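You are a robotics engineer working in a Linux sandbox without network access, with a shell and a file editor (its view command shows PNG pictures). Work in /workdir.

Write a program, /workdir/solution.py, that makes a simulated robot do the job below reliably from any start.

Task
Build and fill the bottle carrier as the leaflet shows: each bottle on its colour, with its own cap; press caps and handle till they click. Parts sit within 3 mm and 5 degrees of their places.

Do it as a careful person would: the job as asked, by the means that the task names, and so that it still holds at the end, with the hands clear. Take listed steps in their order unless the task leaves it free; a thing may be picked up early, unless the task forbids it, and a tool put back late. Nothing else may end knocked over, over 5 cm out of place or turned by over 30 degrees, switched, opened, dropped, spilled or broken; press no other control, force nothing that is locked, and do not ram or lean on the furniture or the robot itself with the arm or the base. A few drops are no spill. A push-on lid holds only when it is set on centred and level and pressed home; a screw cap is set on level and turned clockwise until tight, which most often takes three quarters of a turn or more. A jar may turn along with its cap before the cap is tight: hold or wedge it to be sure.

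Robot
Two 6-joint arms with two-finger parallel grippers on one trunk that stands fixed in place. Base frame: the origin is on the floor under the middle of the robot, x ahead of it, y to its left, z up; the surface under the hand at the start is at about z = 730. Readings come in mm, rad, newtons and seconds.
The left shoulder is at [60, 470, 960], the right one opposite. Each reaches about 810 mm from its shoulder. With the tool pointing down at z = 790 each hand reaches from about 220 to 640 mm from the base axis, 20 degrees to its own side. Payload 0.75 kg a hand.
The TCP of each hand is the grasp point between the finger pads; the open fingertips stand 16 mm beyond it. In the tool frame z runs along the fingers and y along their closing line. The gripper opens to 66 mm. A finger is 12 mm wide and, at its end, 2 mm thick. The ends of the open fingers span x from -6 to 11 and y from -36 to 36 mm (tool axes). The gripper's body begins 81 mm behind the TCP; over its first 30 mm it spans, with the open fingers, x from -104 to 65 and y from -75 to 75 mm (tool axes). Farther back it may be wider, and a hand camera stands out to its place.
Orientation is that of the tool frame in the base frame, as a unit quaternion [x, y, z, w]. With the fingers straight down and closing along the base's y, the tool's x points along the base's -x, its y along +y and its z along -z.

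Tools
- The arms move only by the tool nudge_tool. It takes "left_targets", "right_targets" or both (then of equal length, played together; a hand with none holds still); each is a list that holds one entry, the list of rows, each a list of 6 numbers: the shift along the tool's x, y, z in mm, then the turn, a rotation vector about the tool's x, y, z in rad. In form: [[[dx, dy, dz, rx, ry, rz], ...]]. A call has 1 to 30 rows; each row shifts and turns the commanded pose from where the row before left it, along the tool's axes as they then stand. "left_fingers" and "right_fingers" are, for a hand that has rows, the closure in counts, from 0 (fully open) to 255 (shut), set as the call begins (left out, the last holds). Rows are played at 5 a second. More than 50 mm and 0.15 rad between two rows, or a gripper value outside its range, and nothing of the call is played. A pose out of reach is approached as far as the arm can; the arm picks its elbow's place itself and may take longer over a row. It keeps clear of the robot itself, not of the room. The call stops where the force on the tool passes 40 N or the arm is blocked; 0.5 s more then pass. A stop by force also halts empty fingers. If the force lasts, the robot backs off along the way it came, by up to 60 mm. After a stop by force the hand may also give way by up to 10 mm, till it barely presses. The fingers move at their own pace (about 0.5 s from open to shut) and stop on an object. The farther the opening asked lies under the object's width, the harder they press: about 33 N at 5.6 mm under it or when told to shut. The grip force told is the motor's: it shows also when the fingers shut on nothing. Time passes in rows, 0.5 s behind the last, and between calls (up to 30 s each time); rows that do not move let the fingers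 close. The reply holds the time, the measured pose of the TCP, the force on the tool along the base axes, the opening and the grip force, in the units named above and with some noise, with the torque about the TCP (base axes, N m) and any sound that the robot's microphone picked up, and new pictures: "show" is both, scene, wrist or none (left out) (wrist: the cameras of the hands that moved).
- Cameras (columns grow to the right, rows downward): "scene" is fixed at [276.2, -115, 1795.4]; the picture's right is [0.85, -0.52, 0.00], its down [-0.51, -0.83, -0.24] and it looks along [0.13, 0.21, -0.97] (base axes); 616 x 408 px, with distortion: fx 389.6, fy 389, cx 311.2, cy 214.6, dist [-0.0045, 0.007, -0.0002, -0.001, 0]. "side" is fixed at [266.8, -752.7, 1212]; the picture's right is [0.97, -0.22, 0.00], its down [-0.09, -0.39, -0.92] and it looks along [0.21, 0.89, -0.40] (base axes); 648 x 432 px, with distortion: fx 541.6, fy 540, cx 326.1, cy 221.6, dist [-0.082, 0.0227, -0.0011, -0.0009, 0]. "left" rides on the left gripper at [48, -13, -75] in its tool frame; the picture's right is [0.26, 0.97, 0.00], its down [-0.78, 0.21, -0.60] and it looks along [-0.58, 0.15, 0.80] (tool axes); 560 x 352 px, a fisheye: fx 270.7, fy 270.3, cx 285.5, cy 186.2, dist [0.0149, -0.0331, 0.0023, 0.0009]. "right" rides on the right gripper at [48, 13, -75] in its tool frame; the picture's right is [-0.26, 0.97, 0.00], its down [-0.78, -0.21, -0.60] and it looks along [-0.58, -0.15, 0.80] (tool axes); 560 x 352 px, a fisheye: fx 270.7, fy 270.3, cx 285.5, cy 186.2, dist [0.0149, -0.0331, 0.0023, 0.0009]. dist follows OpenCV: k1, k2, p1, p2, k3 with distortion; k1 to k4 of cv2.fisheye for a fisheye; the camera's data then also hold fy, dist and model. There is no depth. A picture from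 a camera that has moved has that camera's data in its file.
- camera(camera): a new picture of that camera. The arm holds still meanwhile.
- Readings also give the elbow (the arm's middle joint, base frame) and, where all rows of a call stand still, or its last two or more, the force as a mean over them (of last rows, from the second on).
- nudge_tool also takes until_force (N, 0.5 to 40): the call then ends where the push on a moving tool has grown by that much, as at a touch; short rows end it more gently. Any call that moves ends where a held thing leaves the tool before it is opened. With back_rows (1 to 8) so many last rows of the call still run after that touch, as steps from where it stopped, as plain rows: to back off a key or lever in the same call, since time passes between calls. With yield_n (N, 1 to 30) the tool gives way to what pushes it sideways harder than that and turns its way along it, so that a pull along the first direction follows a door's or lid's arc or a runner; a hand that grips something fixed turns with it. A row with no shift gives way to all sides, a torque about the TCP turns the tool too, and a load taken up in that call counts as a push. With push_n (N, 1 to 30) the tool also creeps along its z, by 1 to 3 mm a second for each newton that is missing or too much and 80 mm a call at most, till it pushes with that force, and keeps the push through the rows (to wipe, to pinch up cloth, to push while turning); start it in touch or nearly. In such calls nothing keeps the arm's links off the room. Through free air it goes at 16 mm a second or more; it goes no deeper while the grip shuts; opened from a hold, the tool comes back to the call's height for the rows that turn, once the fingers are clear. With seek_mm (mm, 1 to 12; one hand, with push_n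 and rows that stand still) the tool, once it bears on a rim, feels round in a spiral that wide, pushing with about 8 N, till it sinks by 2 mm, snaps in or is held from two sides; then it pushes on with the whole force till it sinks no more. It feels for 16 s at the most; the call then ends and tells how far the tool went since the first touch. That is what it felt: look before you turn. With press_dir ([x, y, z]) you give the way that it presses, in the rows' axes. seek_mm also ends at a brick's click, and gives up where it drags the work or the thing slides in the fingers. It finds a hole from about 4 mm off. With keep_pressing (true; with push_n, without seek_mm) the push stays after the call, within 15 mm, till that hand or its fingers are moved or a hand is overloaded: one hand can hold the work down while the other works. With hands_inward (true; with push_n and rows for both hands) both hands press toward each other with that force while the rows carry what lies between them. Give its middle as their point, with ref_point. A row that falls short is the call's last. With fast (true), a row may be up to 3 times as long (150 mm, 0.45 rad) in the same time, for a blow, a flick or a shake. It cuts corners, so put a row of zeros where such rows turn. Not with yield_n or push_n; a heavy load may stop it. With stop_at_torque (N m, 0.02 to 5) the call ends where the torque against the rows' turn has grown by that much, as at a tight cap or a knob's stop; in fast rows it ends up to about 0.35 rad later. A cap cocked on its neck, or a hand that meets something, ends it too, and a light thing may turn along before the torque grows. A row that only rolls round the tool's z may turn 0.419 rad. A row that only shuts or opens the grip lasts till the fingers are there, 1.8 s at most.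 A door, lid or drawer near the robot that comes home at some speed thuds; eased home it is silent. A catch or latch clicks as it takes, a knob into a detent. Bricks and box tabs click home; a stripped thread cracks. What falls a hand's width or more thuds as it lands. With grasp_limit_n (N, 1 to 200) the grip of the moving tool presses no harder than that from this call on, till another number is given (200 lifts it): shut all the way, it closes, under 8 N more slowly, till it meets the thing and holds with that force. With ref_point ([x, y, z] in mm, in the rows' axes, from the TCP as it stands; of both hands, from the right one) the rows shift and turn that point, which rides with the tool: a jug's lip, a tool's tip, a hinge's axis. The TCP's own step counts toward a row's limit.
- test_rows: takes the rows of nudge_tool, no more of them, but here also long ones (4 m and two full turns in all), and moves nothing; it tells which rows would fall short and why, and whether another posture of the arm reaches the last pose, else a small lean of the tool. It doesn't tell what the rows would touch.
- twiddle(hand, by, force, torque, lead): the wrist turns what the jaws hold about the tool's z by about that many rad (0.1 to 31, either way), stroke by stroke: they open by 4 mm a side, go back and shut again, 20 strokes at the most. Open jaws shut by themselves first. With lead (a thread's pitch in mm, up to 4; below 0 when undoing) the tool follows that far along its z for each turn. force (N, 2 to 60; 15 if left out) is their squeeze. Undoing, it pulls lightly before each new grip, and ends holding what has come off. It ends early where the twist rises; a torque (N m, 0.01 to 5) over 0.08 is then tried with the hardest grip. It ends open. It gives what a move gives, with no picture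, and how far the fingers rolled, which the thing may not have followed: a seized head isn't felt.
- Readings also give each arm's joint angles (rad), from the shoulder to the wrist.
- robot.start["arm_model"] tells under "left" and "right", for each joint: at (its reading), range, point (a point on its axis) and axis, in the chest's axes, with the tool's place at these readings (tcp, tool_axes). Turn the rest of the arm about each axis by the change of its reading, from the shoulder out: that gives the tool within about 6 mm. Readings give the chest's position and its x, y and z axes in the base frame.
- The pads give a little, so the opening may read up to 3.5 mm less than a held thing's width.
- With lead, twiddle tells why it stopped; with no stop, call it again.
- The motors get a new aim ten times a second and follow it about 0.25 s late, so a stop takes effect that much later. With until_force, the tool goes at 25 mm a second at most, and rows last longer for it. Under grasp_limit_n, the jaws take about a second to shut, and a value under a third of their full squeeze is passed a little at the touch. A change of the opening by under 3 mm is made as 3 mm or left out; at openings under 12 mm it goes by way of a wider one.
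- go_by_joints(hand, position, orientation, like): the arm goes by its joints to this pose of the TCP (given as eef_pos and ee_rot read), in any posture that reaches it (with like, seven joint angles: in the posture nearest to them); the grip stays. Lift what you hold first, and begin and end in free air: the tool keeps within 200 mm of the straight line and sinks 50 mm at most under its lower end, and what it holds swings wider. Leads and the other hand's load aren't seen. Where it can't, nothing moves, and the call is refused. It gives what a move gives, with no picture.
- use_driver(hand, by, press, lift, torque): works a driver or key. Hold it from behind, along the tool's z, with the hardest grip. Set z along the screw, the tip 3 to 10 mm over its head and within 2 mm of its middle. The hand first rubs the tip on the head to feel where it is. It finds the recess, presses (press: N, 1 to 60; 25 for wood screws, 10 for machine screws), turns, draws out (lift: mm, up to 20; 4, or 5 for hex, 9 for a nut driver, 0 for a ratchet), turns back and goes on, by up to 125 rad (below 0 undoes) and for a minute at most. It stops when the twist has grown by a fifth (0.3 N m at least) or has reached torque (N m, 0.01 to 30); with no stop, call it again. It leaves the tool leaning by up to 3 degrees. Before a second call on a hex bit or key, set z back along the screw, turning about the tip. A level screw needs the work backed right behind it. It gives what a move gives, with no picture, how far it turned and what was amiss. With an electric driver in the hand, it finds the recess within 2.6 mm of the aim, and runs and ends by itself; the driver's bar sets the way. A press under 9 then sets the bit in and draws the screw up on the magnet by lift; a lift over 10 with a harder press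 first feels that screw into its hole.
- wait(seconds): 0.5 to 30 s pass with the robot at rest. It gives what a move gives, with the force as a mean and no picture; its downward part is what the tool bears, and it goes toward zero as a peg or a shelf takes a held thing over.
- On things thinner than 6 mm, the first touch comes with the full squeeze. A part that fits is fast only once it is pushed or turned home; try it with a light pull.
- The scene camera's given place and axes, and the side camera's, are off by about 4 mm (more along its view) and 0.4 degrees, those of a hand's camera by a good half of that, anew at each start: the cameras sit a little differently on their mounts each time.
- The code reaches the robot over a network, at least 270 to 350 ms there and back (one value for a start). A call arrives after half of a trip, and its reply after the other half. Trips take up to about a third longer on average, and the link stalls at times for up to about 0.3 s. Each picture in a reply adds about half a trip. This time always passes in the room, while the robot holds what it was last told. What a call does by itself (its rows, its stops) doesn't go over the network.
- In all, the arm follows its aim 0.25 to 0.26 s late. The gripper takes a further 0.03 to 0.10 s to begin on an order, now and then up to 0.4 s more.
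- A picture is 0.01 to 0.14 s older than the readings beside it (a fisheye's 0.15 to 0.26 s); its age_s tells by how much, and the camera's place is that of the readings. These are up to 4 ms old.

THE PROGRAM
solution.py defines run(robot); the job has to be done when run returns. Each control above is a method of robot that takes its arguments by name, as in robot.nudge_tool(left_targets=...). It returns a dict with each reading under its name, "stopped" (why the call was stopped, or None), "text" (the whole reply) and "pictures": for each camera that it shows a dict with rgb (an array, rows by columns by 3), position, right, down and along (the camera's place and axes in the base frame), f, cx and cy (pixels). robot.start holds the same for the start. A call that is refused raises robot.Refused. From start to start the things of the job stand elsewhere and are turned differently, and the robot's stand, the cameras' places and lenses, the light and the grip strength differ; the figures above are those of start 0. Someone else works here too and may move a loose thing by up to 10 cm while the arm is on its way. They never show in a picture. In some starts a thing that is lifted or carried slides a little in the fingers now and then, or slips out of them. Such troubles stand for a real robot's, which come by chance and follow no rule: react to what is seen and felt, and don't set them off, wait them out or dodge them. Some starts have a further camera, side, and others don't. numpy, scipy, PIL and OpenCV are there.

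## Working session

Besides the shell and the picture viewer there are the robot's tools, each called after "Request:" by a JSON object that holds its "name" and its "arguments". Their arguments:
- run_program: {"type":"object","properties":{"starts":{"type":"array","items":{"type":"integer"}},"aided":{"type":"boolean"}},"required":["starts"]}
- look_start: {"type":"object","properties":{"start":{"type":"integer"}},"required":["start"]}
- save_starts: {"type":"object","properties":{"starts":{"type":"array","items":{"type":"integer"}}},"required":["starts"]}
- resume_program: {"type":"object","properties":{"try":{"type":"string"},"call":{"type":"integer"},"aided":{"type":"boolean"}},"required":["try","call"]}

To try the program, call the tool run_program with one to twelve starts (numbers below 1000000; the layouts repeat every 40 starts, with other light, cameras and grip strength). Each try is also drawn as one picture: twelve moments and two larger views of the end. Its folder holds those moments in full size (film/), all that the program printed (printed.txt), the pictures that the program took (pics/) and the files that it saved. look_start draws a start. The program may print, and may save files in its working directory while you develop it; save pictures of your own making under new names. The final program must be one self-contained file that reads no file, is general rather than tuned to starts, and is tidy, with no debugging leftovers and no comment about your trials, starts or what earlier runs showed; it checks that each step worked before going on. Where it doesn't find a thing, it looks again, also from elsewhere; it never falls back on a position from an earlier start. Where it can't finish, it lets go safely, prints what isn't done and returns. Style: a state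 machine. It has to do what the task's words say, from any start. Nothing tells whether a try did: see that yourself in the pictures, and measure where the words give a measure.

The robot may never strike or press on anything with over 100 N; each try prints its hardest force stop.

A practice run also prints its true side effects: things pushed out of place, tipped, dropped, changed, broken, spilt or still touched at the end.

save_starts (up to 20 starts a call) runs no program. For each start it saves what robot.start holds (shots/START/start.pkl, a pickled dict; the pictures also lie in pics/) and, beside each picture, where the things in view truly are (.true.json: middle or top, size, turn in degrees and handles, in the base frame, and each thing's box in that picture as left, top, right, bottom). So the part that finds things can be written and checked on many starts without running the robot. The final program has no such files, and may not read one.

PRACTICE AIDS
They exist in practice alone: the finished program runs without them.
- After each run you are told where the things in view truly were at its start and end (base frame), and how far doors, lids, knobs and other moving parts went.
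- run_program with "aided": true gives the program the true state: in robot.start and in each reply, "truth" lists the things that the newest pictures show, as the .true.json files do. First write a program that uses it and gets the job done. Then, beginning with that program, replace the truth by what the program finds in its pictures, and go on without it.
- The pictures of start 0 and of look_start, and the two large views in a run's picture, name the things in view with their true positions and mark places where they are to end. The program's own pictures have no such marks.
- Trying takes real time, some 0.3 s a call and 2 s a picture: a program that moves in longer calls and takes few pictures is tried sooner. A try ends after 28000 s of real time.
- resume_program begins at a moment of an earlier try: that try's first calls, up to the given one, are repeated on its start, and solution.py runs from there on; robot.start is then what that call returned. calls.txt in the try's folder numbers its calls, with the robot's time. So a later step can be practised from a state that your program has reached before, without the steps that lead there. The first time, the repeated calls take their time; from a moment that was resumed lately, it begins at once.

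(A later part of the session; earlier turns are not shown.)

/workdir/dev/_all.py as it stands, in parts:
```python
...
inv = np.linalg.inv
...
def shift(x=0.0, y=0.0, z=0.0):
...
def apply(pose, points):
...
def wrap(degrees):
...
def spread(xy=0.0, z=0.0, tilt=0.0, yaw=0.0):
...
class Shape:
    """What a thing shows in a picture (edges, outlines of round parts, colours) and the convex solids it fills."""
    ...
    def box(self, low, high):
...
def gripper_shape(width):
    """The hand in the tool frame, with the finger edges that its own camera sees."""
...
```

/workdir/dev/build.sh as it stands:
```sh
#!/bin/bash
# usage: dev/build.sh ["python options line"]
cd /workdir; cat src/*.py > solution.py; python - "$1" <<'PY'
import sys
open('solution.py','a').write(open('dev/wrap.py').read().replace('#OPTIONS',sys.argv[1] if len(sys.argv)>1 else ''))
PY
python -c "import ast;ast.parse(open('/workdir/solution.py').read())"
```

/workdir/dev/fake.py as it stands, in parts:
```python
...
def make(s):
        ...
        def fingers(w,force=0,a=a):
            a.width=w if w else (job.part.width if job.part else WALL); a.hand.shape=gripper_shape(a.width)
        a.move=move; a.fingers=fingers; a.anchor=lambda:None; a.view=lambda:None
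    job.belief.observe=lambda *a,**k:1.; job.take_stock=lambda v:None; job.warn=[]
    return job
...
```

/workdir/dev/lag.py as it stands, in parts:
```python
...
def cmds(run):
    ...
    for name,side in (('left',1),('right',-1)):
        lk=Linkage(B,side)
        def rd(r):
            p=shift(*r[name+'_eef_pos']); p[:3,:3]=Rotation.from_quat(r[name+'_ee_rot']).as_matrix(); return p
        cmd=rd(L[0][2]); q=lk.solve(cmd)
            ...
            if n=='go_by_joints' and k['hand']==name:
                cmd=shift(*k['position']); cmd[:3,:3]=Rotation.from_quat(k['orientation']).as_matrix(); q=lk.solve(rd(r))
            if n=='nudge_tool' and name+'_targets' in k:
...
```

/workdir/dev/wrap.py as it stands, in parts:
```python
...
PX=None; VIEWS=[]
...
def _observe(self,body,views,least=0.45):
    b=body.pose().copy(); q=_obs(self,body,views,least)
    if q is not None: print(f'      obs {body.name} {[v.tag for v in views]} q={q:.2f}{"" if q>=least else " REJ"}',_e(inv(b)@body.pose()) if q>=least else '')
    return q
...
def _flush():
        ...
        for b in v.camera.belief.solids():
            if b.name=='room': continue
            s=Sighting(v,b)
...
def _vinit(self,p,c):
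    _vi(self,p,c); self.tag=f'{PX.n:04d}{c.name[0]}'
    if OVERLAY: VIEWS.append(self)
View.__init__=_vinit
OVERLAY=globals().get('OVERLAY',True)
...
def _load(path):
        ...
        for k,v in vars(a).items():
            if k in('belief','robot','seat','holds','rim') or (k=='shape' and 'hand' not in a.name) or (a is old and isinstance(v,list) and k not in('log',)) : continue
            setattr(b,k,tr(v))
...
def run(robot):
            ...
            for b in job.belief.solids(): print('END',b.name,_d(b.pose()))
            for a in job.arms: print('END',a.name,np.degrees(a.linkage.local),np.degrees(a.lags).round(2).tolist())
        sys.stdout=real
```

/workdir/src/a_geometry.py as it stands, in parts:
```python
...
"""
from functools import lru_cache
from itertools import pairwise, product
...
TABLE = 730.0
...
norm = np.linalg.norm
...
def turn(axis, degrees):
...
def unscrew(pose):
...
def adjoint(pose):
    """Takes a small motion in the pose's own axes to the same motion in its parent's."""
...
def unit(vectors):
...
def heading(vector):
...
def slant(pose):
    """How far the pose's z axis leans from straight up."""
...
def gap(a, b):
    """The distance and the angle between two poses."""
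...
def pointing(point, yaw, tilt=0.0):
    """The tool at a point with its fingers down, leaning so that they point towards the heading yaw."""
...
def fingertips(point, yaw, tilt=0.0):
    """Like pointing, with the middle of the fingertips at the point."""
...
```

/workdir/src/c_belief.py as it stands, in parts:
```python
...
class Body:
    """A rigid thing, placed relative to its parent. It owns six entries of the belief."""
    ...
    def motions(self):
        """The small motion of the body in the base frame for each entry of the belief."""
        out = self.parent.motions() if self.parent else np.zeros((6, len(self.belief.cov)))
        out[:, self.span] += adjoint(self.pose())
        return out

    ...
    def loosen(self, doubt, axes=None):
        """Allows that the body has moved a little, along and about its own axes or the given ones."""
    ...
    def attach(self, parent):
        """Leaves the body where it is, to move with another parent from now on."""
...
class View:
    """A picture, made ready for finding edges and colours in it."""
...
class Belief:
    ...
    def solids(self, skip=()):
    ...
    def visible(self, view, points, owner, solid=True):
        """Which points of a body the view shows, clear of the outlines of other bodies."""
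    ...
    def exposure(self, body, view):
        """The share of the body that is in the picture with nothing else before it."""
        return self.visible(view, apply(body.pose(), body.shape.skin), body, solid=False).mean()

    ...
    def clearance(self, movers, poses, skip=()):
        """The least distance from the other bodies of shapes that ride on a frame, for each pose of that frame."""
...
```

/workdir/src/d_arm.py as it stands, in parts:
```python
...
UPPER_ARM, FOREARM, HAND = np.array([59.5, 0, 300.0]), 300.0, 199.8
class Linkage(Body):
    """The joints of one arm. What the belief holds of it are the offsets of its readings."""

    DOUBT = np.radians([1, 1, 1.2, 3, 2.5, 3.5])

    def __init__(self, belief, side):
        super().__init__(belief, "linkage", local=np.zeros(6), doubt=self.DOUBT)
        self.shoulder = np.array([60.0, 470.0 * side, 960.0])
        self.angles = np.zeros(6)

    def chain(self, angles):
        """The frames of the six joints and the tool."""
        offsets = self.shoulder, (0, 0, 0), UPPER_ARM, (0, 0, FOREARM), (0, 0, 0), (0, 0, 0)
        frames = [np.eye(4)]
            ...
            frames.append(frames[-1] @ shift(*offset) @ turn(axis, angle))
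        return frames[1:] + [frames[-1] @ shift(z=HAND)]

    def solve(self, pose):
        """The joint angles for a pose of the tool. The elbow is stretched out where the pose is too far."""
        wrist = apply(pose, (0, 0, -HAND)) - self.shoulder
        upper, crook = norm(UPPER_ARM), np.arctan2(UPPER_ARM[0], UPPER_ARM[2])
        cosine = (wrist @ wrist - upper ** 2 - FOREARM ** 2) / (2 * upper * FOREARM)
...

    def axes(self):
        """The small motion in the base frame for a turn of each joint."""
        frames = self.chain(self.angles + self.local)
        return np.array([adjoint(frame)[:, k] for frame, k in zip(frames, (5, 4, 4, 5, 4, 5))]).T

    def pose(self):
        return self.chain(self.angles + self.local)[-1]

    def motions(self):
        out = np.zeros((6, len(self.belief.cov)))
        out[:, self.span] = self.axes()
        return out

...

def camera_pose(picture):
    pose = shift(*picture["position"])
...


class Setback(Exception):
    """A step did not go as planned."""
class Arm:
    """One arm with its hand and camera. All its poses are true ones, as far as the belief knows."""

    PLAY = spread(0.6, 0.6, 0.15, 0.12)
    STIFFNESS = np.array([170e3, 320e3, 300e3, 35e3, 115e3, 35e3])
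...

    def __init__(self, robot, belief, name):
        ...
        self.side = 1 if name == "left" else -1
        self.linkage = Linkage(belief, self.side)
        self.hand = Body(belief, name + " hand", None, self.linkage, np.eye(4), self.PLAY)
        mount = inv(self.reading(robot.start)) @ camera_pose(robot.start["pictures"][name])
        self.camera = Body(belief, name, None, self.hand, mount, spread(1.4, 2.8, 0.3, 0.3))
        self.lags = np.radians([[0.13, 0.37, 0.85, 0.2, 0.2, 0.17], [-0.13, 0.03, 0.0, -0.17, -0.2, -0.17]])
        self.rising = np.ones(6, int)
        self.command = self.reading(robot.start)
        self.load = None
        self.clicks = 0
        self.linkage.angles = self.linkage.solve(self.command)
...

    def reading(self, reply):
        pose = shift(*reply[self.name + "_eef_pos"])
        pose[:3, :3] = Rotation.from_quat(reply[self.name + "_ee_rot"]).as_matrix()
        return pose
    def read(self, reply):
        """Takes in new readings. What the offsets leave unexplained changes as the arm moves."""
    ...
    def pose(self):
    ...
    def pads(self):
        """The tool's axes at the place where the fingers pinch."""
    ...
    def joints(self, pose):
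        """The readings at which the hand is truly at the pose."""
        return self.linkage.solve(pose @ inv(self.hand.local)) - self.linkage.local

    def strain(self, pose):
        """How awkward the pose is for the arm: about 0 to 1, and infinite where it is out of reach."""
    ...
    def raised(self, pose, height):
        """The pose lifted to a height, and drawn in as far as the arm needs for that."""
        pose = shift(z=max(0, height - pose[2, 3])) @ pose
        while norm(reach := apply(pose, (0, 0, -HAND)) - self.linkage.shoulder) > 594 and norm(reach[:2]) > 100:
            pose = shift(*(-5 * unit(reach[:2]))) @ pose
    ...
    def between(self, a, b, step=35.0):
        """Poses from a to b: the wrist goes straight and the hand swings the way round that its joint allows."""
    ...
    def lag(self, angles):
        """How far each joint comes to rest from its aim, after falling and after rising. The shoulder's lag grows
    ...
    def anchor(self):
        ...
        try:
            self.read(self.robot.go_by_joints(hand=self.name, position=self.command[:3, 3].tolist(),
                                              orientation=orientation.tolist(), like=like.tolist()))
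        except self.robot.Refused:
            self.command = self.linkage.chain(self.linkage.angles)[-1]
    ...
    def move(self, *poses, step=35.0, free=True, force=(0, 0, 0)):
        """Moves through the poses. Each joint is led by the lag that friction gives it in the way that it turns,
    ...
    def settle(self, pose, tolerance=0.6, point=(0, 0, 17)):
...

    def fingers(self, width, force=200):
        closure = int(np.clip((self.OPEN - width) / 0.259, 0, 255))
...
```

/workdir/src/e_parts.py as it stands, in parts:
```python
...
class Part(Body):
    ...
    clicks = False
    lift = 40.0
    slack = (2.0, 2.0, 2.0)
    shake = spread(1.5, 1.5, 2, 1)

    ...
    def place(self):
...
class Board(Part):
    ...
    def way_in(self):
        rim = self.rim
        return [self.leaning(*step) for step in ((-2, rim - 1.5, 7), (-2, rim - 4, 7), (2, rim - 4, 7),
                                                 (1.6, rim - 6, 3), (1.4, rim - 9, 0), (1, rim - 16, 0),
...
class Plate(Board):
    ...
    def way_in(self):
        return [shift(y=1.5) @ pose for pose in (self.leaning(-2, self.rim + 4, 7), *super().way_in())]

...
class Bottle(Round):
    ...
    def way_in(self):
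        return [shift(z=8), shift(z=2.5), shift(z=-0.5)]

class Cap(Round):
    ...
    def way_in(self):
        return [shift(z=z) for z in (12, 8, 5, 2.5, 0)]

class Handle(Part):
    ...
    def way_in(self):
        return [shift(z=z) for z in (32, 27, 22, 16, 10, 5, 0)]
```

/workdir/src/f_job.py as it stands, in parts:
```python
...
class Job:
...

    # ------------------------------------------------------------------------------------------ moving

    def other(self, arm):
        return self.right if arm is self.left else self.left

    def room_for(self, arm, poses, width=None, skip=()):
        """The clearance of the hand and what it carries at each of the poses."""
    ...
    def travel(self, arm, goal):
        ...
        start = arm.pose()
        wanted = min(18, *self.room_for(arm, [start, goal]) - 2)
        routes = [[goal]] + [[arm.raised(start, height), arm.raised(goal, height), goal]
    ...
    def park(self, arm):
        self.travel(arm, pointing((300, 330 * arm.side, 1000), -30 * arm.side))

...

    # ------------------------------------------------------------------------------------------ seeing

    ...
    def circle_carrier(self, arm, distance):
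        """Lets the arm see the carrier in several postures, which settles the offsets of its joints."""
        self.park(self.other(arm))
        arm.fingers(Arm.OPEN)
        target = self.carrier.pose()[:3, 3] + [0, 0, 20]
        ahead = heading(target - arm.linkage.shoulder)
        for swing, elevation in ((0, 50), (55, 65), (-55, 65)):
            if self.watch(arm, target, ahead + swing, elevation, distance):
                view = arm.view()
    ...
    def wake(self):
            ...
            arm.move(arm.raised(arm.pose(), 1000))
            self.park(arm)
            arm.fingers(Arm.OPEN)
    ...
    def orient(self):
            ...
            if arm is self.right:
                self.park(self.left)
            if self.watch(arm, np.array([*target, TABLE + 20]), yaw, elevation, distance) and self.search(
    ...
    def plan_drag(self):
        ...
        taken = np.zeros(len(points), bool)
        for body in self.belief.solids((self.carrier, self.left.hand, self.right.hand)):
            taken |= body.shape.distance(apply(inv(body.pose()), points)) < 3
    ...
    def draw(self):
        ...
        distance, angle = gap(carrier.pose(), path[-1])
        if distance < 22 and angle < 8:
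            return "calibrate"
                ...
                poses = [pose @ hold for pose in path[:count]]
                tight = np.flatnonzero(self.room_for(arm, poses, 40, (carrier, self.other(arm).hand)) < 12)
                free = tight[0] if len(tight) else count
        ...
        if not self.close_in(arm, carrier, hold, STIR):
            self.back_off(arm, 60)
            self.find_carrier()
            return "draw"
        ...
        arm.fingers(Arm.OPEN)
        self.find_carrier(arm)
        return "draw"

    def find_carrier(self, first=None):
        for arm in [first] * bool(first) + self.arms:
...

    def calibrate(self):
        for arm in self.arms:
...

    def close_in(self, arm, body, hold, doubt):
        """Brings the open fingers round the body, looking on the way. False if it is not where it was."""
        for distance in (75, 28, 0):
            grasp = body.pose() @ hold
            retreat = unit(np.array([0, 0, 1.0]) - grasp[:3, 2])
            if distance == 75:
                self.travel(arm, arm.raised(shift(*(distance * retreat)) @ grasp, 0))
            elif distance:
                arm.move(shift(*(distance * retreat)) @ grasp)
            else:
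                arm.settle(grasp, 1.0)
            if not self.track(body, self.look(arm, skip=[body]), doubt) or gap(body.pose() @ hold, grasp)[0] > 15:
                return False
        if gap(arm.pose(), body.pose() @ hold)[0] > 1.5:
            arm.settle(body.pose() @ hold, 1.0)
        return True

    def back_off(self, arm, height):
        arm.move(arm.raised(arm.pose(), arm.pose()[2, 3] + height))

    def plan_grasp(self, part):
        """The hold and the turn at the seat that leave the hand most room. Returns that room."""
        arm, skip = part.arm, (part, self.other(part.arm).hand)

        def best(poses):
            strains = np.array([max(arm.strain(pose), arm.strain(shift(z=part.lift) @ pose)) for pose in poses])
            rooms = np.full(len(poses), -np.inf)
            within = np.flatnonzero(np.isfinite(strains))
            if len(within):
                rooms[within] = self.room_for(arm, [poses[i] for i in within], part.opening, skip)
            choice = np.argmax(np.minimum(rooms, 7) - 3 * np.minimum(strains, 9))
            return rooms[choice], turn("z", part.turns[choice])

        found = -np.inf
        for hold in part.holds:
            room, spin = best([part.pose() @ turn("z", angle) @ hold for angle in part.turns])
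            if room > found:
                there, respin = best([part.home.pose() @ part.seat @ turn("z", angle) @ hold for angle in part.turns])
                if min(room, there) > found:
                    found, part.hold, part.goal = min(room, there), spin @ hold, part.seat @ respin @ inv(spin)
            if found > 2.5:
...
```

```bash
cd /workdir; python - <<'E'
s=open('src/d_arm.py').read()
s=s.replace('''    """The joints of one arm. What the belief holds of it are the offsets of its readings."""

    DOUBT = np.radians([1, 1, 1.2, 3, 2.5, 3.5])

    def __init__(self, belief, side):
        super().__init__(belief, "linkage", local=np.zeros(6), doubt=self.DOUBT)
        self.shoulder = np.array([60.0, 470.0 * side, 960.0])
''','''    """The joints of one arm, in the frame of its shoulder. The belief holds the offsets of their readings."""

    DOUBT = np.radians([1, 0.5, 0.5, 3, 2.5, 3.5])

    def __init__(self, belief, shoulder):
        mounting = Body(belief, "shoulder", local=shift(*shoulder), doubt=spread(4, 2, 0.2))
        super().__init__(belief, "linkage", None, mounting, np.zeros(6), self.DOUBT)
''')
s=s.replace("offsets = self.shoulder, (0, 0, 0), UPPER_ARM","offsets = (0, 0, 0), (0, 0, 0), UPPER_ARM")
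s=s.replace("wrist = apply(pose, (0, 0, -HAND)) - self.shoulder\n","wrist = apply(pose, (0, 0, -HAND))\n")
s=s.replace('''        frames = self.chain(self.angles + self.local)
        return np.array([adjoint''','''        frames = self.parent.pose() @ self.chain(self.angles + self.local)
        return np.array([adjoint''')
s=s.replace("        return self.chain(self.angles + self.local)[-1]\n","        return self.parent.pose() @ self.chain(self.angles + self.local)[-1]\n")
s=s.replace("        out = np.zeros((6, len(self.belief.cov)))\n        out[:, self.span] = self.axes()","        out = self.parent.motions()\n        out[:, self.span] = self.axes()")
s=s.replace("        self.linkage = Linkage(belief, self.side)\n","        self.shoulder = np.array([60.0, 470.0 * self.side, 960.0])\n        self.linkage = Linkage(belief, self.shoulder)\n")
s=s.replace('''mount = inv(self.reading(robot.start)) @ camera_pose''','''mount = inv(shift(*self.shoulder) @ self.reading(robot.start)) @ camera_pose''')
s=s.replace('''        pose = shift(*reply[self.name + "_eef_pos"])
''','''        pose = shift(*(reply[self.name + "_eef_pos"] - self.shoulder))
''')
s=s.replace("return self.linkage.solve(pose @ inv(self.hand.local)) - self.linkage.local","return self.linkage.solve(inv(self.linkage.parent.pose()) @ pose @ inv(self.hand.local)) - self.linkage.local")
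s=s.replace("- self.linkage.shoulder) > 594","- self.shoulder) > 590")
s=s.replace('''        try:
            self.read(self.robot.go_by_joints(hand=self.name, position=self.command[:3, 3].tolist(),
                                              orientation=orientation.tolist(), like=like.tolist()))''','''        position = self.command[:3, 3] + self.shoulder
        try:
            self.read(self.robot.go_by_joints(hand=self.name, position=position.tolist(),
                                              orientation=orientation.tolist(), like=like.tolist()))''')
s=s.replace("PLAY = spread(0.6, 0.6, 0.15, 0.12)","PLAY = spread(0.4, 0.4, 0.1, 0.1)")
open('src/d_arm.py','w').write(s)
s=open('src/f_job.py').read()
s=s.replace("arm.linkage.shoulder","arm.shoulder")
open('src/f_job.py','w').write(s)
s=open('src/c_belief.py').read()
s=s.replace('''        return self.visible(view, apply(body.pose(), body.shape.skin), body, solid=False).mean()''','''        core = 0.7 * body.shape.skin + 0.3 * body.shape.skin.mean(0)
        return self.visible(view, apply(body.pose(), core), body, solid=False).mean()''')
open('src/c_belief.py','w').write(s)
s=open('dev/wrap.py').read()
s=s.replace("np.degrees(a.linkage.local),np.degrees(a.lags).round(2).tolist())","np.degrees(a.linkage.local),a.linkage.parent.local[:3,3]-a.shoulder)")
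s=s.replace("if q is not None: print(f'      obs {body.name} {[v.tag for v in views]} q={q:.2f}","if q is not None: print(f'      obs {body.name} {\"+\".join(v.tag for v in views)} q={q:.2f}")
open('dev/wrap.py','w').write(s)
s=open('dev/lag.py').read()
s=s.replace("lk=Linkage(B,side)","sh=np.array([60,470.*side,960]); lk=Linkage(B,sh)").replace("shift(*r[name+'_eef_pos'])","shift(*(r[name+'_eef_pos']-sh))").replace("shift(*k['position'])","shift(*(k['position']-sh))")
open('dev/lag.py','w').write(s)
E
dev/build.sh
```

```text
(no output)
```

Request:
{"name": "run_program", "arguments": {"starts": [8], "aided": true}}

```text
start 8: the program ran to its end; ended at 317 s after 186 calls; force stops 1, the hardest at 40 N; side effects: bc plate is still touched; picture: runs/013_start8/film.png
truly, at the start (base frame, mm): plywood carrier base middle [470.0, -12.0, 755.0], turned 2.0 degrees; long divider middle [575.0, -298.0, 766.0], turned -96.0 degrees; short divider middle [525.0, -248.0, 766.0], turned -96.0 degrees; short divider middle [470.0, -242.0, 766.0], turned -96.0 degrees; picnic name plate middle [482.0, -367.0, 765.0], turned -96.0 degrees; red juice bottle middle [575.0, 275.0, 789.0], turned -90.0 degrees; orange juice bottle middle [652.0, 351.0, 789.0], turned -90.0 degrees; yellow juice bottle middle [575.0, 199.0, 789.0], turned -90.0 degrees; green juice bottle middle [652.0, 199.0, 789.0], turned -90.0 degrees; blue juice bottle middle [575.0, 351.0, 789.0], turned -90.0 degrees; purple juice bottle middle [652.0, 275.0, 789.0], turned -90.0 degrees; red juice cap middle [513.0, 187.0, 744.0], turned -90.0 degrees; orange juice cap middle [465.0, 223.0, 744.0], turned -90.0 degrees; yellow juice cap middle [426.0, 413.0, 738.0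], turned -10.0 degrees; green juice cap middle [465.0, 363.0, 744.0], turned -90.0 degrees; blue juice cap middle [513.0, 257.0, 744.0], turned -90.0 degrees
truly, at the end (base frame, mm): plywood carrier base middle [302.0, -15.0, 755.0], turned -87.0 degrees; long divider middle [306.0, -15.0, 767.0], turned -87.0 degrees; short divider middle [305.0, 17.0, 767.0], turned -177.0 degrees; short divider middle [308.0, -48.0, 767.0], turned -177.0 degrees; picnic name plate middle [241.0, 6.0, 854.0], turned -86.0 degrees; red juice bottle middle [575.0, 275.0, 789.0], turned -90.0 degrees; orange juice bottle middle [652.0, 351.0, 789.0], turned -90.0 degrees; yellow juice bottle middle [575.0, 199.0, 789.0], turned -90.0 degrees; green juice bottle middle [652.0, 199.0, 789.0], turned -90.0 degrees; blue juice bottle middle [575.0, 351.0, 789.0], turned -90.0 degrees; purple juice bottle middle [652.0, 275.0, 789.0], turned -90.0 degrees; red juice cap middle [513.0, 187.0, 744.0], turned -90.0 degrees; orange juice cap middle [465.0, 223.0, 744.0], turned -90.0 degrees; yellow juice cap middle [426.0, 413.0, 738.0], turned -10.0 degrees; green juice cap middle [465.0, 363.0, 744.0], turned -90.0 degrees; blue juice cap middle [513.0, 257.0, 744.0], turned -90.0 degrees
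```

```bash
cd /workdir; cat > dev/log.sh <<'E'
#!/bin/bash
# dev/log.sh run from_call to_call : compact log
awk -v a=$2 -v b=$3 '/^== /{n=$2} /^   [0-9]+ /{n=$1} (n>=a&&n<=b&&!/^END/){print}' /workdir/runs/$1/out.txt | sed 's/  */ /g; s/\[ /[/g; s/ \]/]/g; s/-0\. /0 /g; s/-0\.\]/0]/g; s/0\. /0 /g' | cut -c1-170
E
chmod +x dev/log.sh; dev/log.sh 013_start8 64 400 | grep -v "obs .*\(bottle\|cap\)" | awk '/grasp short/{c++} c!=1' | grep -v "obs" 
```

```text
 65 l t126 to [300 330 1000.] err [0.6 -1. 0.2] 0.3d F [2.5 -0.8 1.3] 
 66 r fingers 0 w 66.1 F 0.1
 67 r t131 to [289.9 -75.1 856.5] err [-1.6 0.7 -0.5] 0.3d F [-1.8 -2.6 0.6] 
 69 r t135 to [334.7 -36.5 869.1] err [-0.3 -0.6 0.2] 0.2d F [-4.2 -5.1 -0.2] 
 71 r t141 to [276.2 -31. 869.1] err [1.3 0 -0.5] 0.1d F [2.4 5. -1.6] 
== 72 choose t=141 real=115 cpu=18
== 72 grasp long divider t=141 real=115 cpu=18
 73 l t145 to [226.3 101.2 912.7] err [0.2 0.5 0.2] 0.3d F [-0.1 3.3 0.1] 
 74 r fingers 146 w 28.1 F 0.1
 75 r t150 to [563.4 -403.7 853.8] err [0.1 -0.7 -0.8] 0.5d F [-5.8 0.9 1.9] 
 77 r t153 to [567.1 -383. 811.7] err [0.5 -0.2 0.4] 0.5d F [-4. 0.3 2.4] 
 79 r t156 to [569.1 -369.9 786.5] err [0.5 -0.3 -0.1] 0.5d F [-4.9 0.5 1.8] 
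 81 r fingers 254 w 3.8 F 33.5
 82 r t160 to [569.8 -369.4 825.7] err [0.7 0.9 -1.8] 0.2d F [6. 0.5 -3.7] 
== 82 carry long divider t=160 real=129 cpu=19
 83 r t164 to [311.9 -87.9 859.5] err [0.9 1. 0.4] 0.5d F [0.3 -0.3 1.7] 
 86 r t168 to [310.6 -87.6 835.4] err [1. 0.1 0.4] 0.2d F [1.4 0.8 1.7] 
 87 r t169 to [310.6 -87.6 835.4] err [0.7 -0.1 0] 0.2d F [1.4 0 1.4] 
 90 r t172 to [310.4 -88. 835.2] err [0.1 -0.4 -0.8] 0.1d F [2.3 2.6 -4.3] 
 91 r t173 to [310.4 -88. 835.2] err [0.1 -0.3 -0.2] 0.1d F [2.5 2.2 -3.] 
== 91 insert long divider t=173 real=144 cpu=22
 92 r t174 to [310.4 -88. 828.7] err [0.2 -0.4 0.] 0.3d F [0 1.1 1.6] c
 93 r t175 to [310.4 -88. 826.2] err [0.7 0.2 0] 0.2d F [-3.5 -1.7 1.4] c
 94 r t176 to [310.6 -92. 826.2] err [0.2 1.1 -0.2] 0.3d F [3.3 3.7 -3.4] c
 95 r t177 to [310.5 -90.5 823.9] err [0.3 0.1 1.1] 0.3d F [-0.4 -1.2 -2.9] c
 96 r t178 to [310.4 -89.5 820.6] err [-0.3 -0.1 0.5] 0.2d F [-2.9 -2. 2.1] c
 97 r t179 to [310.4 -89.1 813.6] err [0.9 0.1 -0.6] 0.2d F [-3.4 -2.6 2.5] c
 98 r t180 to [310.4 -88.7 801.3] err [0.7 0.9 0.7] 0.3d F [-2. -3.3 2.6] c
 99 r t181 to [310.4 -88.7 787.6] err [0.4 -0.1 -0.4] 0.1d F [-1.6 -1.6 1.4] c
== 99 release long divider t=181 real=152 cpu=22
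 100 r fingers 189 w 16.7 F 0.0
 101 r t185 to [312.2 -88.3 847.3] err [0.1 -0.8 -0.1] 0.2d F [2.9 2.5 -2.7] 
== 103 check long divider t=185 real=157 cpu=23
long divider True False [-0.1 1.8 -0.1 1.1 0.1 0]
== 103 choose long divider t=185 real=157 cpu=23
== 138 grasp short divider t=236 real=211 cpu=27
 139 r t242 to [300 -330 1000.] err [-1.3 0.3 -0.8] 0.4d F [3. 1.5 0.7] 
 140 r fingers 146 w 27.7 F 0.1
 141 r t247 to [469.7 -258.3 865.8] err [-0.3 -0.1 -0.3] 0.5d F [-4.3 -0.9 0.7] 
 143 r t249 to [469.6 -258.4 818.8] err [-0.1 0.1 0.2] 0.1d F [1.8 0.2 2.3] 
 145 r t252 to [469.4 -258.9 790.8] err [-0.6 -0.1 0.1] 0.2d F [-0.3 0.6 2.] 
 147 r fingers 254 w 3.8 F 33.0
 148 r t255 to [468.7 -259.5 829.] err [1. 0.3 1.7] 0.6d F [0.3 -0.5 -3.4] 
== 148 carry short divider t=255 real=227 cpu=28
 149 r t260 to [287.8 -45.2 864.6] err [-1.7 0.1 -0.6] 0.2d F [0.1 1.2 1.3] 
 152 r t264 to [287.3 -45.9 840.] err [1.7 -1. -1.] 0.5d F [0.1 1.4 2.] 
 153 r t264 to [287.3 -45.9 840.] err [1.2 -1.4 -1.6] 0.3d F [2.4 5.5 -1.1] 
 154 r t266 to [287.3 -45.9 840.] err [-0.3 0 0.5] 0.4d F [0.2 -0.6 -2.5] 
 157 r t268 to [287.4 -46. 840.2] err [-0.2 -0.1 0.1] 0.2d F [3.4 5.4 -1.7] 
== 157 insert short divider t=268 real=247 cpu=31
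 158 r t270 to [287.4 -46. 833.7] err [0.2 -0.7 0.7] 0.4d F [0.9 0.5 1.3] c
 159 r t271 to [287.4 -46. 831.2] err [1.4 -0.7 0.7] 0.4d F [1.3 0.7 1.8] c
 160 r t272 to [283.4 -46.2 831.2] err [1.9 -0.3 -0.4] 0.2d F [3.2 3.9 -1.4] c
 161 r t273 to [285.6 -46.1 827.9] err [0.9 0.4 0.9] 0.3d F [-2.8 -4.5 -0.3] c
 162 r t274 to [287. -46.1 823.9] err [0.8 -0.7 0.2] 0.3d F [-1.7 -5.6 -0.2] c
 163 r t275 to [287.4 -46. 816.9] err [1.7 0.8 2.8] 0.2d F [-2. -2.4 2.3] c
== 163 release short divider t=275 real=255 cpu=31
 164 r fingers 189 w 16.7 F 0.0
 165 r t279 to [288.5 -45.8 878.9] err [0.6 -0.7 -1.] 0.4d F [0.5 -0.4 -3.1] 
== 167 check short divider t=279 real=263 cpu=32
short divider False False [-0.6 0.9 24.2 -0.9 -1.1 0.4]
== 167 choose short divider t=279 real=263 cpu=32
== 167 grasp name plate t=279 real=263 cpu=32
 168 r t285 to [300 -330 1000.] err [-0.1 -0.6 -1.1] 0.3d F [3.3 1.9 0.4] 
 169 l t288 to [259.7 69.4 867.9] err [-0.1 0.5 0.4] 0.4d F [-2. 1.7 1.4] 
 170 r fingers 146 w 27.7 F 0.0
 171 r t292 to [483.5 -360.1 871.8] err [1.3 -0.5 2.] 0.3d F [-4.6 -1.2 -0.1] 
 173 r t295 to [483.4 -361. 824.8] err [0.5 -1.9 0.2] 0.5d F [1.2 0.7 1.6] 
 175 r t298 to [483.4 -361.4 796.8] err [1.2 0.1 -0.3] 0.2d F [1.2 0.9 2.] 
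 176 r t299 to [483.4 -361.4 796.8] err [-1.1 0.3 -1.2] 0.4d F [3.8 0.8 -2.3] 
 177 r t300 to [483.4 -361.4 796.8] err [-0.5 0.5 0.3] 0.2d F [4.1 0.8 -3.3] 
 179 r fingers 254 w 2.9 F 32.8
 180 r t304 to [482.8 -361. 837.5] err [-0.2 0.5 -0.3] 0.1d F [0.1 0.3 -3.3] 
== 180 carry name plate t=304 real=283 cpu=33
 181 r t310 to [228.8 -21. 866.3] err [4.2 16.5 32.] 5.0d F [-0.8 -3.7 23.1] 
 TXT 184 ['stopped in row 6 (right hand): the force on the tool passed its limit at 40 N (the readings are from after the stop) (hand on the other arm); the commanded pos
carry: the right arm was stopped: stopped in row 6 (right hand): the force on the tool passed its limit at 40 N (the readings are from after the stop) (hand on the other 
== 185 stop name plate t=315 real=302 cpu=34
 186 l fingers 0 w 65.7 F 0.1
```

```bash
cd /workdir; python - <<'E'
s=open('src/a_geometry.py').read()
s=s.replace("from functools import lru_cache","from contextlib import contextmanager\nfrom functools import lru_cache")
open('src/a_geometry.py','w').write(s)
s=open('src/d_arm.py').read()
s=s.replace('''def camera_pose(picture):''','''class Forearm(Body):
    def __init__(self, belief, linkage):
        shape = Shape()
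        shape.box((-36, -36, -FOREARM - 30), (36, 36, 25))
        super().__init__(belief, "forearm", shape, linkage, np.eye(4))

    def pose(self):
        return self.parent.frames()[3]


def camera_pose(picture):''')
s=s.replace('''    def axes(self):
        """The small motion in the base frame for a turn of each joint."""
        frames = self.parent.pose() @ self.chain(self.angles + self.local)
        return np.array([adjoint(frame)[:, k] for frame, k in zip(frames, (5, 4, 4, 5, 4, 5))]).T

    def pose(self):
        return self.parent.pose() @ self.chain(self.angles + self.local)[-1]
''','''    def frames(self):
        """The true frames of the joints and the tool, in the base frame."""
        angles = tuple(self.angles + self.local)
        if angles != self.latest[0]:
            self.latest = angles, self.chain(angles)
        return self.parent.pose() @ self.latest[1]

    def axes(self):
        """The small motion in the base frame for a turn of each joint."""
        return np.array([adjoint(frame)[:, k] for frame, k in zip(self.frames(), (5, 4, 4, 5, 4, 5))]).T

    def pose(self):
        return self.frames()[-1]
''')
s=s.replace("        self.angles = np.zeros(6)\n","        self.angles, self.latest = np.zeros(6), (None, None)\n")
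s=s.replace("return frames[1:] + [frames[-1] @ shift(z=HAND)]","return np.array(frames[1:] + [frames[-1] @ shift(z=HAND)])")
s=s.replace('''        mount = inv(shift(*self.shoulder)''','''        self.forearm = Forearm(belief, self.linkage)
        self.lens = View(robot.start["pictures"][name], None)
        mount = inv(shift(*self.shoulder)''')
s=s.replace('''        self.lens = View(robot.start["pictures"][name], None)
''','')
s=s.replace('''        self.lags = np.radians''','''        self.eye = View(robot.start["pictures"][name], self.camera)
        self.lags = np.radians''')
s=s.replace('''    def strain(self, pose):''','''    @contextmanager
    def imagine(self, pose):
        """Lets the belief have the hand at the pose for a while."""
        angles, self.linkage.angles = self.linkage.angles, self.joints(pose)
        try:
            yield
        finally:
            self.linkage.angles = angles

    def room(self, poses, width=None, skip=()):
        """The clearance of the forearm, the hand and what it carries at each of the poses."""
        movers = [(self.hand.shape if width is None else gripper_shape(width), np.eye(4))]
        movers += [(body.shape, inv(self.pose()) @ body.pose()) for body in self.belief.solids(skip)
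                   if body.rides(self.hand)]
        skip = [*skip, self.hand, self.forearm, *(body for body in self.belief.bodies if body.rides(self.hand))]
        forearms = [self.linkage.parent.pose() @ self.linkage.chain(self.joints(pose) + self.linkage.local)[3]
                    for pose in poses]
        return np.minimum(self.belief.clearance(movers, poses, skip),
                          self.belief.clearance([(self.forearm.shape, np.eye(4))], forearms, skip))

    def facing(self, target, yaw, elevation, distance):
        """The pose in which the camera looks at the target, past the tips of the fingers."""
        tool = pointing((0, 0, 0), yaw, 71 - elevation)
        sight = apply(turn("z", yaw) @ turn("y", elevation), (distance, 0, 0))
        return shift(*(target - sight - apply(tool, self.camera.local[:3, 3]))) @ tool

    def strain(self, pose):''')
s=s.replace('''    def fingers(self, width, force=200):''','''    def travel(self, goal, skip=()):
        """Takes the hand to the goal, over whatever is in between."""
        start = self.pose()
        ends = self.room([start, goal], skip=skip)
        if ends[1] < 0:
            raise Setback(f"the {self.name} arm has no room where it is to go")
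        needed = 18 if gap(start, goal)[0] > 70 else min(18, *ends - 2)
        routes = [[goal]] + [[self.raised(start, height), self.raised(goal, height), goal]
                             for height in max(start[2, 3], goal[2, 3]) + np.arange(0, 260, 20)]
        for route in routes:
            crossing = self.between(*(route[:2] if route[1:] else (start, goal)), 20)
            if self.room(crossing, skip=skip).min() >= needed:
                if not route[1:] or self.room(self.between(*route[1:], 20), skip=skip).min() > min(ends[1] - 3, 10):
                    return self.move(*route)
        raise Setback(f"the {self.name} arm has no free way")

    def back_off(self, height):
        self.move(self.raised(self.pose(), self.pose()[2, 3] + height))

    def park(self):
        home = pointing((300, 330 * self.side, 1000), -30 * self.side)
        if gap(self.pose(), home)[0] > 20:
            self.travel(home)

    def watch(self, target, yaw, elevation, distance):
        """Points the camera at the target, from as near to this side as the arm has room."""
        for extra, swing in product((0, 40, 80), (0, -15, 15, -30, 30, -50, 50)):
            pose = self.facing(target, yaw + swing, elevation, distance + extra)
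            if self.strain(pose) < 2 and self.room([pose])[0] > 30:
                self.fingers(self.OPEN)
                self.travel(pose)
                return True
        return False

    def fingers(self, width, force=200):
        if width == self.opening:
            return
        self.opening = width''')
s=s.replace("        self.load = None\n","        self.opening = None\n")
open('src/d_arm.py','w').write(s)
s=open('src/c_belief.py').read()
s=s.replace('''    def motions(self):
        """The small motion of the body''','''    def rides(self, other):
        return self.parent is not None and (self.parent is other or self.parent.rides(other))

    def motions(self):
        """The small motion of the body''')
open('src/c_belief.py','w').write(s)

s=open('src/f_job.py').read()
a=s.index('    def room_for(self, arm'); b=s.index('    # ------------------------------------------------------------------------------------------ seeing')
s=s[:a]+s[b:]
s=s.replace("    # ------------------------------------------------------------------------------------------ moving\n\n","")
import re
s=s.replace("self.park(self.other(arm))","self.other(arm).park()").replace("self.park(self.left)","self.left.park()").replace("self.park(arm)","arm.park()")
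s=s.replace("self.watch(arm, ","arm.watch(").replace("self.room_for(arm, ","arm.room(").replace("self.back_off(arm, ","arm.back_off(").replace("self.travel(arm, ","arm.travel(")
s=s.replace("""        arm.fingers(Arm.OPEN)
        target = self.carrier""","""        target = self.carrier""")
s=s.replace("(carrier, self.other(arm).hand)","(carrier, *self.other(arm).limbs)").replace("(self.carrier, self.left.hand, self.right.hand)","(self.carrier, *self.left.limbs, *self.right.limbs)")
a=s.index('    def find_carrier('); b=s.index('    def calibrate(')
s=s[:a]+'''    def find_carrier(self, first):
        for arm in (first, self.other(first)):
            target = self.carrier.pose()[:3, 3]
            self.other(arm).park()
            if arm.watch(target, heading(target - arm.shoulder), 62, 260):
                view = arm.view()
                if self.track(self.carrier, [view], STIR) or self.search(
                        self.carrier, view, grid((220, 720), (-220, 300), 10, [TABLE], range(0, 360, 10))):
                    return
        raise Setback("the carrier is not to be found")

'''+s[b:]
s=s.replace("self.find_carrier()","self.find_carrier(arm)")
s=s.replace("if distance < 22 and angle < 8:","if distance < 18 and angle < 8:")
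a=s.index('    def close_in(')
s=s[:a]+'''    def close_in(self, arm, body, hold, doubt):
        """Brings the open fingers round the body, looking on the way. False if it is not where it was."""
        for distance in (75, 22):
            grasp = body.pose() @ hold
            stop = shift(*(distance * unit(np.array([0, 0, 1.0]) - grasp[:3, 2]))) @ grasp
            if distance == 75:
                arm.travel(arm.raised(stop, 0))
            else:
                arm.move(stop)
            if not self.track(body, self.look(arm, skip=[body]), doubt) or gap(body.pose() @ hold, grasp)[0] > 15:
                return False
        arm.settle(body.pose() @ hold, 1.2)
        return True

    def plan_grasp(self, part):
        """The hold and the turn at the seat that leave the hand most room. Returns that room."""
        arm, skip = part.arm, (part, *self.other(part.arm).limbs)

        def best(poses):
            strains = np.array([max(arm.strain(pose), arm.strain(shift(z=part.lift) @ pose)) for pose in poses])
            rooms = np.full(len(poses), -np.inf)
            within = np.flatnonzero(np.isfinite(strains))
            if len(within):
                rooms[within] = arm.room([poses[i] for i in within], part.opening, skip)
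            choice = np.argmax(np.minimum(rooms, 7) - 3 * np.minimum(strains, 9))
            return rooms[choice], turn("z", part.turns[choice])

        found = -np.inf
        for hold in part.holds:
            room, spin = best([part.pose() @ turn("z", angle) @ hold for angle in part.turns])
            if room > found:
                there, respin = best([part.home.pose() @ part.seat @ turn("z", angle) @ hold for angle in part.turns])
                if min(room, there) > found:
                    found, part.hold, part.goal = min(room, there), spin @ hold, part.seat @ respin @ inv(spin)
            if found > 2.5:
                break
        return found

    def choose(self):
        """Picks the next part, in the order of the leaflet."""
        waiting = next((step for step in ([part for part in step if not part.done] for step in self.steps) if step), [])
        if not waiting:
            return "stop"
        shoulder = waiting[0].arm.shoulder
        if isinstance(waiting[0], Bottle):
            waiting.sort(key=lambda part: -norm(part.pose()[:3, 3] - shoulder))
        rooms = {}
        for part in waiting:
            rooms[part] = self.plan_grasp(part)
            if rooms[part] > 2.5:
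                break
        self.part = max(rooms, key=rooms.get)
        if rooms[self.part] < 0:
            raise Setback(f"no room to take the {self.part.name}")
        return "grasp"

    def take_post(self, part):
        """Sends the other arm to watch the part's seat from the side, clear of the arm that works there."""
        worker, watcher = part.arm, self.other(part.arm)
        stops = [self.tool_at(part, pose) for pose in (*part.looks(), np.eye(4))]
        target = apply(part.place() @ part.looks()[-1], part.shape.skin.mean(0))
        posts = [watcher.facing(target, *way) for way in product(range(-180, 180, 20), (22, 36, 50), part.ranges)]
        posts = [watcher.pose()] + [post for post in posts if watcher.strain(post) < 1.5]
        rooms = watcher.room(posts, Arm.OPEN)
        for stop in (shift(z=70) @ stops[0], *stops):
            with worker.imagine(stop):
                rooms = np.minimum(rooms, watcher.room(posts, Arm.OPEN))
        merits = np.full(len(posts), -np.inf)
        with worker.imagine(stops[-2]):
            for i in np.flatnonzero(rooms > 30):
                with watcher.imagine(posts[i]):
                    sights = [target - arm.camera.pose()[:3, 3] for arm in self.arms]
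                    merits[i] = (2 * self.belief.exposure(part, watcher.eye) + norm(np.cross(*unit(np.array(sights))))
                                 + self.belief.exposure(part.home, watcher.eye) + 0.4 * (i == 0)
                                 - norm(target - watcher.camera.pose()[:3, 3]) / 250 - watcher.strain(posts[i]) / 4)
        if not np.isfinite(merits.max()):
            watcher.park()
        elif merits.argmax():
            watcher.fingers(Arm.OPEN)
            watcher.travel(posts[merits.argmax()])

    def grasp(self):
        part, arm = self.part, self.part.arm
        part.attempts += 1
        if part.attempts > 5:
            raise Setback(f"the {part.name} does not go in")
        grasp = part.pose() @ part.hold
        with arm.imagine(grasp):
            crowded = self.other(arm).room([self.other(arm).pose()])[0] < 25
        if crowded or arm.side * self.other(arm).pose()[1, 3] > 0:
            self.other(arm).park()
        arm.fingers(part.opening)
        if not self.close_in(arm, part, part.hold, STIR * ([1, 1, 1, 1, 1, 0] if isinstance(part, Round) else 1)):
            raise Setback(f"the {part.name} has moved")
        arm.fingers(0, part.grip_force)
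        if not part.width - 5 < arm.width < part.width + 3:
            raise Setback(f"the fingers missed the {part.name}")
        part.attach(arm.hand)
        part.loosen(part.shake / 2, arm.pads())
        arm.move(shift(z=part.lift) @ arm.pose(), step=20)
        return "carry"

    def tool_at(self, part, pose):
        """The pose of the hand that has the part at this pose relative to its seat."""
        return part.place() @ pose @ inv(part.local)

    def carry(self):
        """Takes the part to just over its seat, finding with both cameras how it sits in the fingers."""
        part, arm = self.part, self.part.arm
        self.take_post(part)
        for number, pose in enumerate(part.looks()):
            if number == 0:
                arm.travel(self.tool_at(part, pose))
            else:
                arm.move(self.tool_at(part, pose))
            views = self.look(*self.arms, skip=[part, part.home])
            self.track(part.home, views, STIR / 4 * [1, 1, 0, 0, 0, part.home is self.carrier])
            if not self.track(part, views, SLIDE / (3 if number else 1), arm.pads()):
                raise Setback(f"the {part.name} is not seen in the fingers")
        return "insert"

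    def insert(self):
        """Lowers the part in short steps, till it is down or bears on something."""
        part, arm = self.part, self.part.arm
        first, *way = part.way_in()
        arm.settle(self.tool_at(part, first), 0.8, part.local[:3, 3])
        for pose in way:
            aim = self.tool_at(part, pose)
            for force in (0, 4, 8):
                arm.move(aim, step=8, free=False, force=(0, 0, -force))
                if arm.pose()[2, 3] - aim[2, 3] < 2:
                    break
            else:
                arm.move(arm.pose(), free=False)
                break
        return "release"

    def release(self):
        part, arm = self.part, self.part.arm
        arm.fingers(min(part.opening, part.width + 12))
        part.attach(part.home)
        arm.back_off(60)
        views = self.look(*self.arms, skip=[part, self.carrier])
        self.track(self.carrier, views, STIR / 2)
        self.track(part, views, part.shake)
        return "press" if part.clicks else "check"

    def press(self):
        """Presses on the middle of the part, harder and harder till it clicks."""
        part, arm = self.part, self.part.arm
        arm.fingers(40 if part is self.handle else 16)
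        top = apply(part.pose(), (0, 0, part.top))
        yaws = heading(part.pose()[:3, 1]) + np.array([0, 180]) if part is self.handle else range(-180, 180, 15)
        options = [fingertips(top, yaw, tilt) for tilt in (0, 6, 12, 18) for yaw in yaws]
        aim = min(options, key=lambda pose: arm.strain(pose) + (180 - slant(pose)) / 10 + gap(pose, arm.pose())[1] / 200)
        arm.travel(shift(z=25) @ aim)
        arm.settle(shift(z=4) @ aim)
        clicks = arm.clicks
        for force in range(0, 34, 4):
            arm.move(shift(z=-1) @ aim, step=4, free=False, force=(0, 0, -force))
            aim[2, 3] = min(aim[2, 3], arm.pose()[2, 3])
            if arm.clicks > clicks:
                part.clicked = True
                break
        arm.move(shift(z=3) @ arm.pose(), step=4, free=False)
        arm.back_off(55)
        self.track(part, self.look(*self.arms, skip=[part]), part.shake)
        return "check"

    def check(self):
        part = self.part
        part.done = True
        print(part.name, part.seated(), part.clicked, unscrew(part.error()) * [1, 1, 1, 57, 57, 57])
        return "choose"

    def stop(self):
        return None


def run(robot):
    Job(robot).run()
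'''
open('src/f_job.py','w').write(s)
s=open('src/d_arm.py').read()
s=s.replace("        self.forearm = Forearm(belief, self.linkage)\n","        self.forearm = Forearm(belief, self.linkage)\n        self.limbs = self.hand, self.forearm\n")
s=s.replace("skip = [*skip, self.hand, self.forearm, *(body","skip = [*skip, *self.limbs, *(body")
open('src/d_arm.py','w').write(s)
s=open('src/e_parts.py').read()
s=s.replace("    lift = 40.0\n","    lift = 40.0\n    ranges = (190, 250, 310)\n")
s=s.replace("""((-2, rim - 1.5, 7), (-2, rim - 4, 7), (2, rim - 4, 7),""","""((-2, rim + 2, 7), (-2, rim - 4, 7), (2, rim - 4, 7),""")
s=s.replace("(self.leaning(-2, self.rim + 4, 7), *super().way_in())]","super().way_in()]")
s=s.replace("return [shift(z=8), shift(z=2.5), shift(z=-0.5)]","return [shift(z=4), shift(z=-0.5)]")
s=s.replace("for z in (12, 8, 5, 2.5, 0)]","for z in (13, 8, 5, 2.5, 0)]").replace("for z in (32, 27, 22, 16, 10, 5, 0)]","for z in (33, 27, 22, 16, 10, 5, 0)]")
open('src/e_parts.py','w').write(s)
s=open('dev/wrap.py').read()
s=s.replace("""if k in('belief','robot','seat','holds','rim') or""","""if k in('belief','robot','seat','holds','rim','eye','limbs') or""")
s=s.replace("if b.name=='room': continue","if b.name in('room','forearm'): continue")
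s=s.replace("    if OVERLAY: VIEWS.append(self)","    if OVERLAY and PX.n: VIEWS.append(self)")
open('dev/wrap.py','w').write(s)
s=open('dev/fake.py').read()
s=s.replace("a.view=lambda:None","a.view=lambda a=a:a.eye").replace("job.take_stock=lambda v:None;","job.take_stock=lambda v:None; job.search=lambda *a:True;")
s=s.replace("a.hand.shape=gripper_shape(a.width)","a.hand.shape=gripper_shape(a.width); a.opening=w")
open('dev/fake.py','w').write(s)
E
cd dev; export OMP_NUM_THREADS=1; time python fake.py "[8,1,2]"
```

```text
8 23s [305.  10.  90.] [305.  10.  90.] lo52/3 sh0/6 sh0/6 na0/4 gr26/6 pu26/4 or18/4 ye8/4 re0/3 bl0/7 re0/4 or0/4 ye0/4 gr6/3 bl0/4 pu0/4 ha12/29 [('carry', 'short divider', 'left', [-64.0, 12.0, 114.0, 37.0, 15.0, -47.0]), ('carry', 'name plate', 'right', [58.0, 62.0, 24.0, -4.0, 101.0, 147.0]), ('carry', 'name plate', 'right', [58.0, 70.0, 11.0, -4.0, 106.0, 147.0])]
1 24s [306.  10.  90.] [306.  10.  90.] lo52/3 sh0/6 sh0/6 na0/4 gr18/4 pu26/4 or18/4 ye0/3 re0/3 bl0/7 re0/4 or0/4 ye0/4 gr6/3 bl0/4 pu0/4 ha26/23 [('carry', 'short divider', 'left', [-64.0, 12.0, 114.0, 37.0, 15.0, -47.0]), ('carry', 'name plate', 'right', [58.0, 61.0, 25.0, -4.0, 101.0, 147.0]), ('carry', 'name plate', 'right', [58.0, 70.0, 11.0, -4.0, 106.0, 147.0])]
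choose: no room to take the name plate
2 6s [286.  13. -91.] [286.  13. -91.] lo52/3 sh0/6 sh0/6 [('carry', 'short divider', 'left', [-54.0, 5.0, 120.0, -6.0, 17.0, 8.0])]
real	0m54.797s
user	0m46.966s
sys	0m0.995s
```

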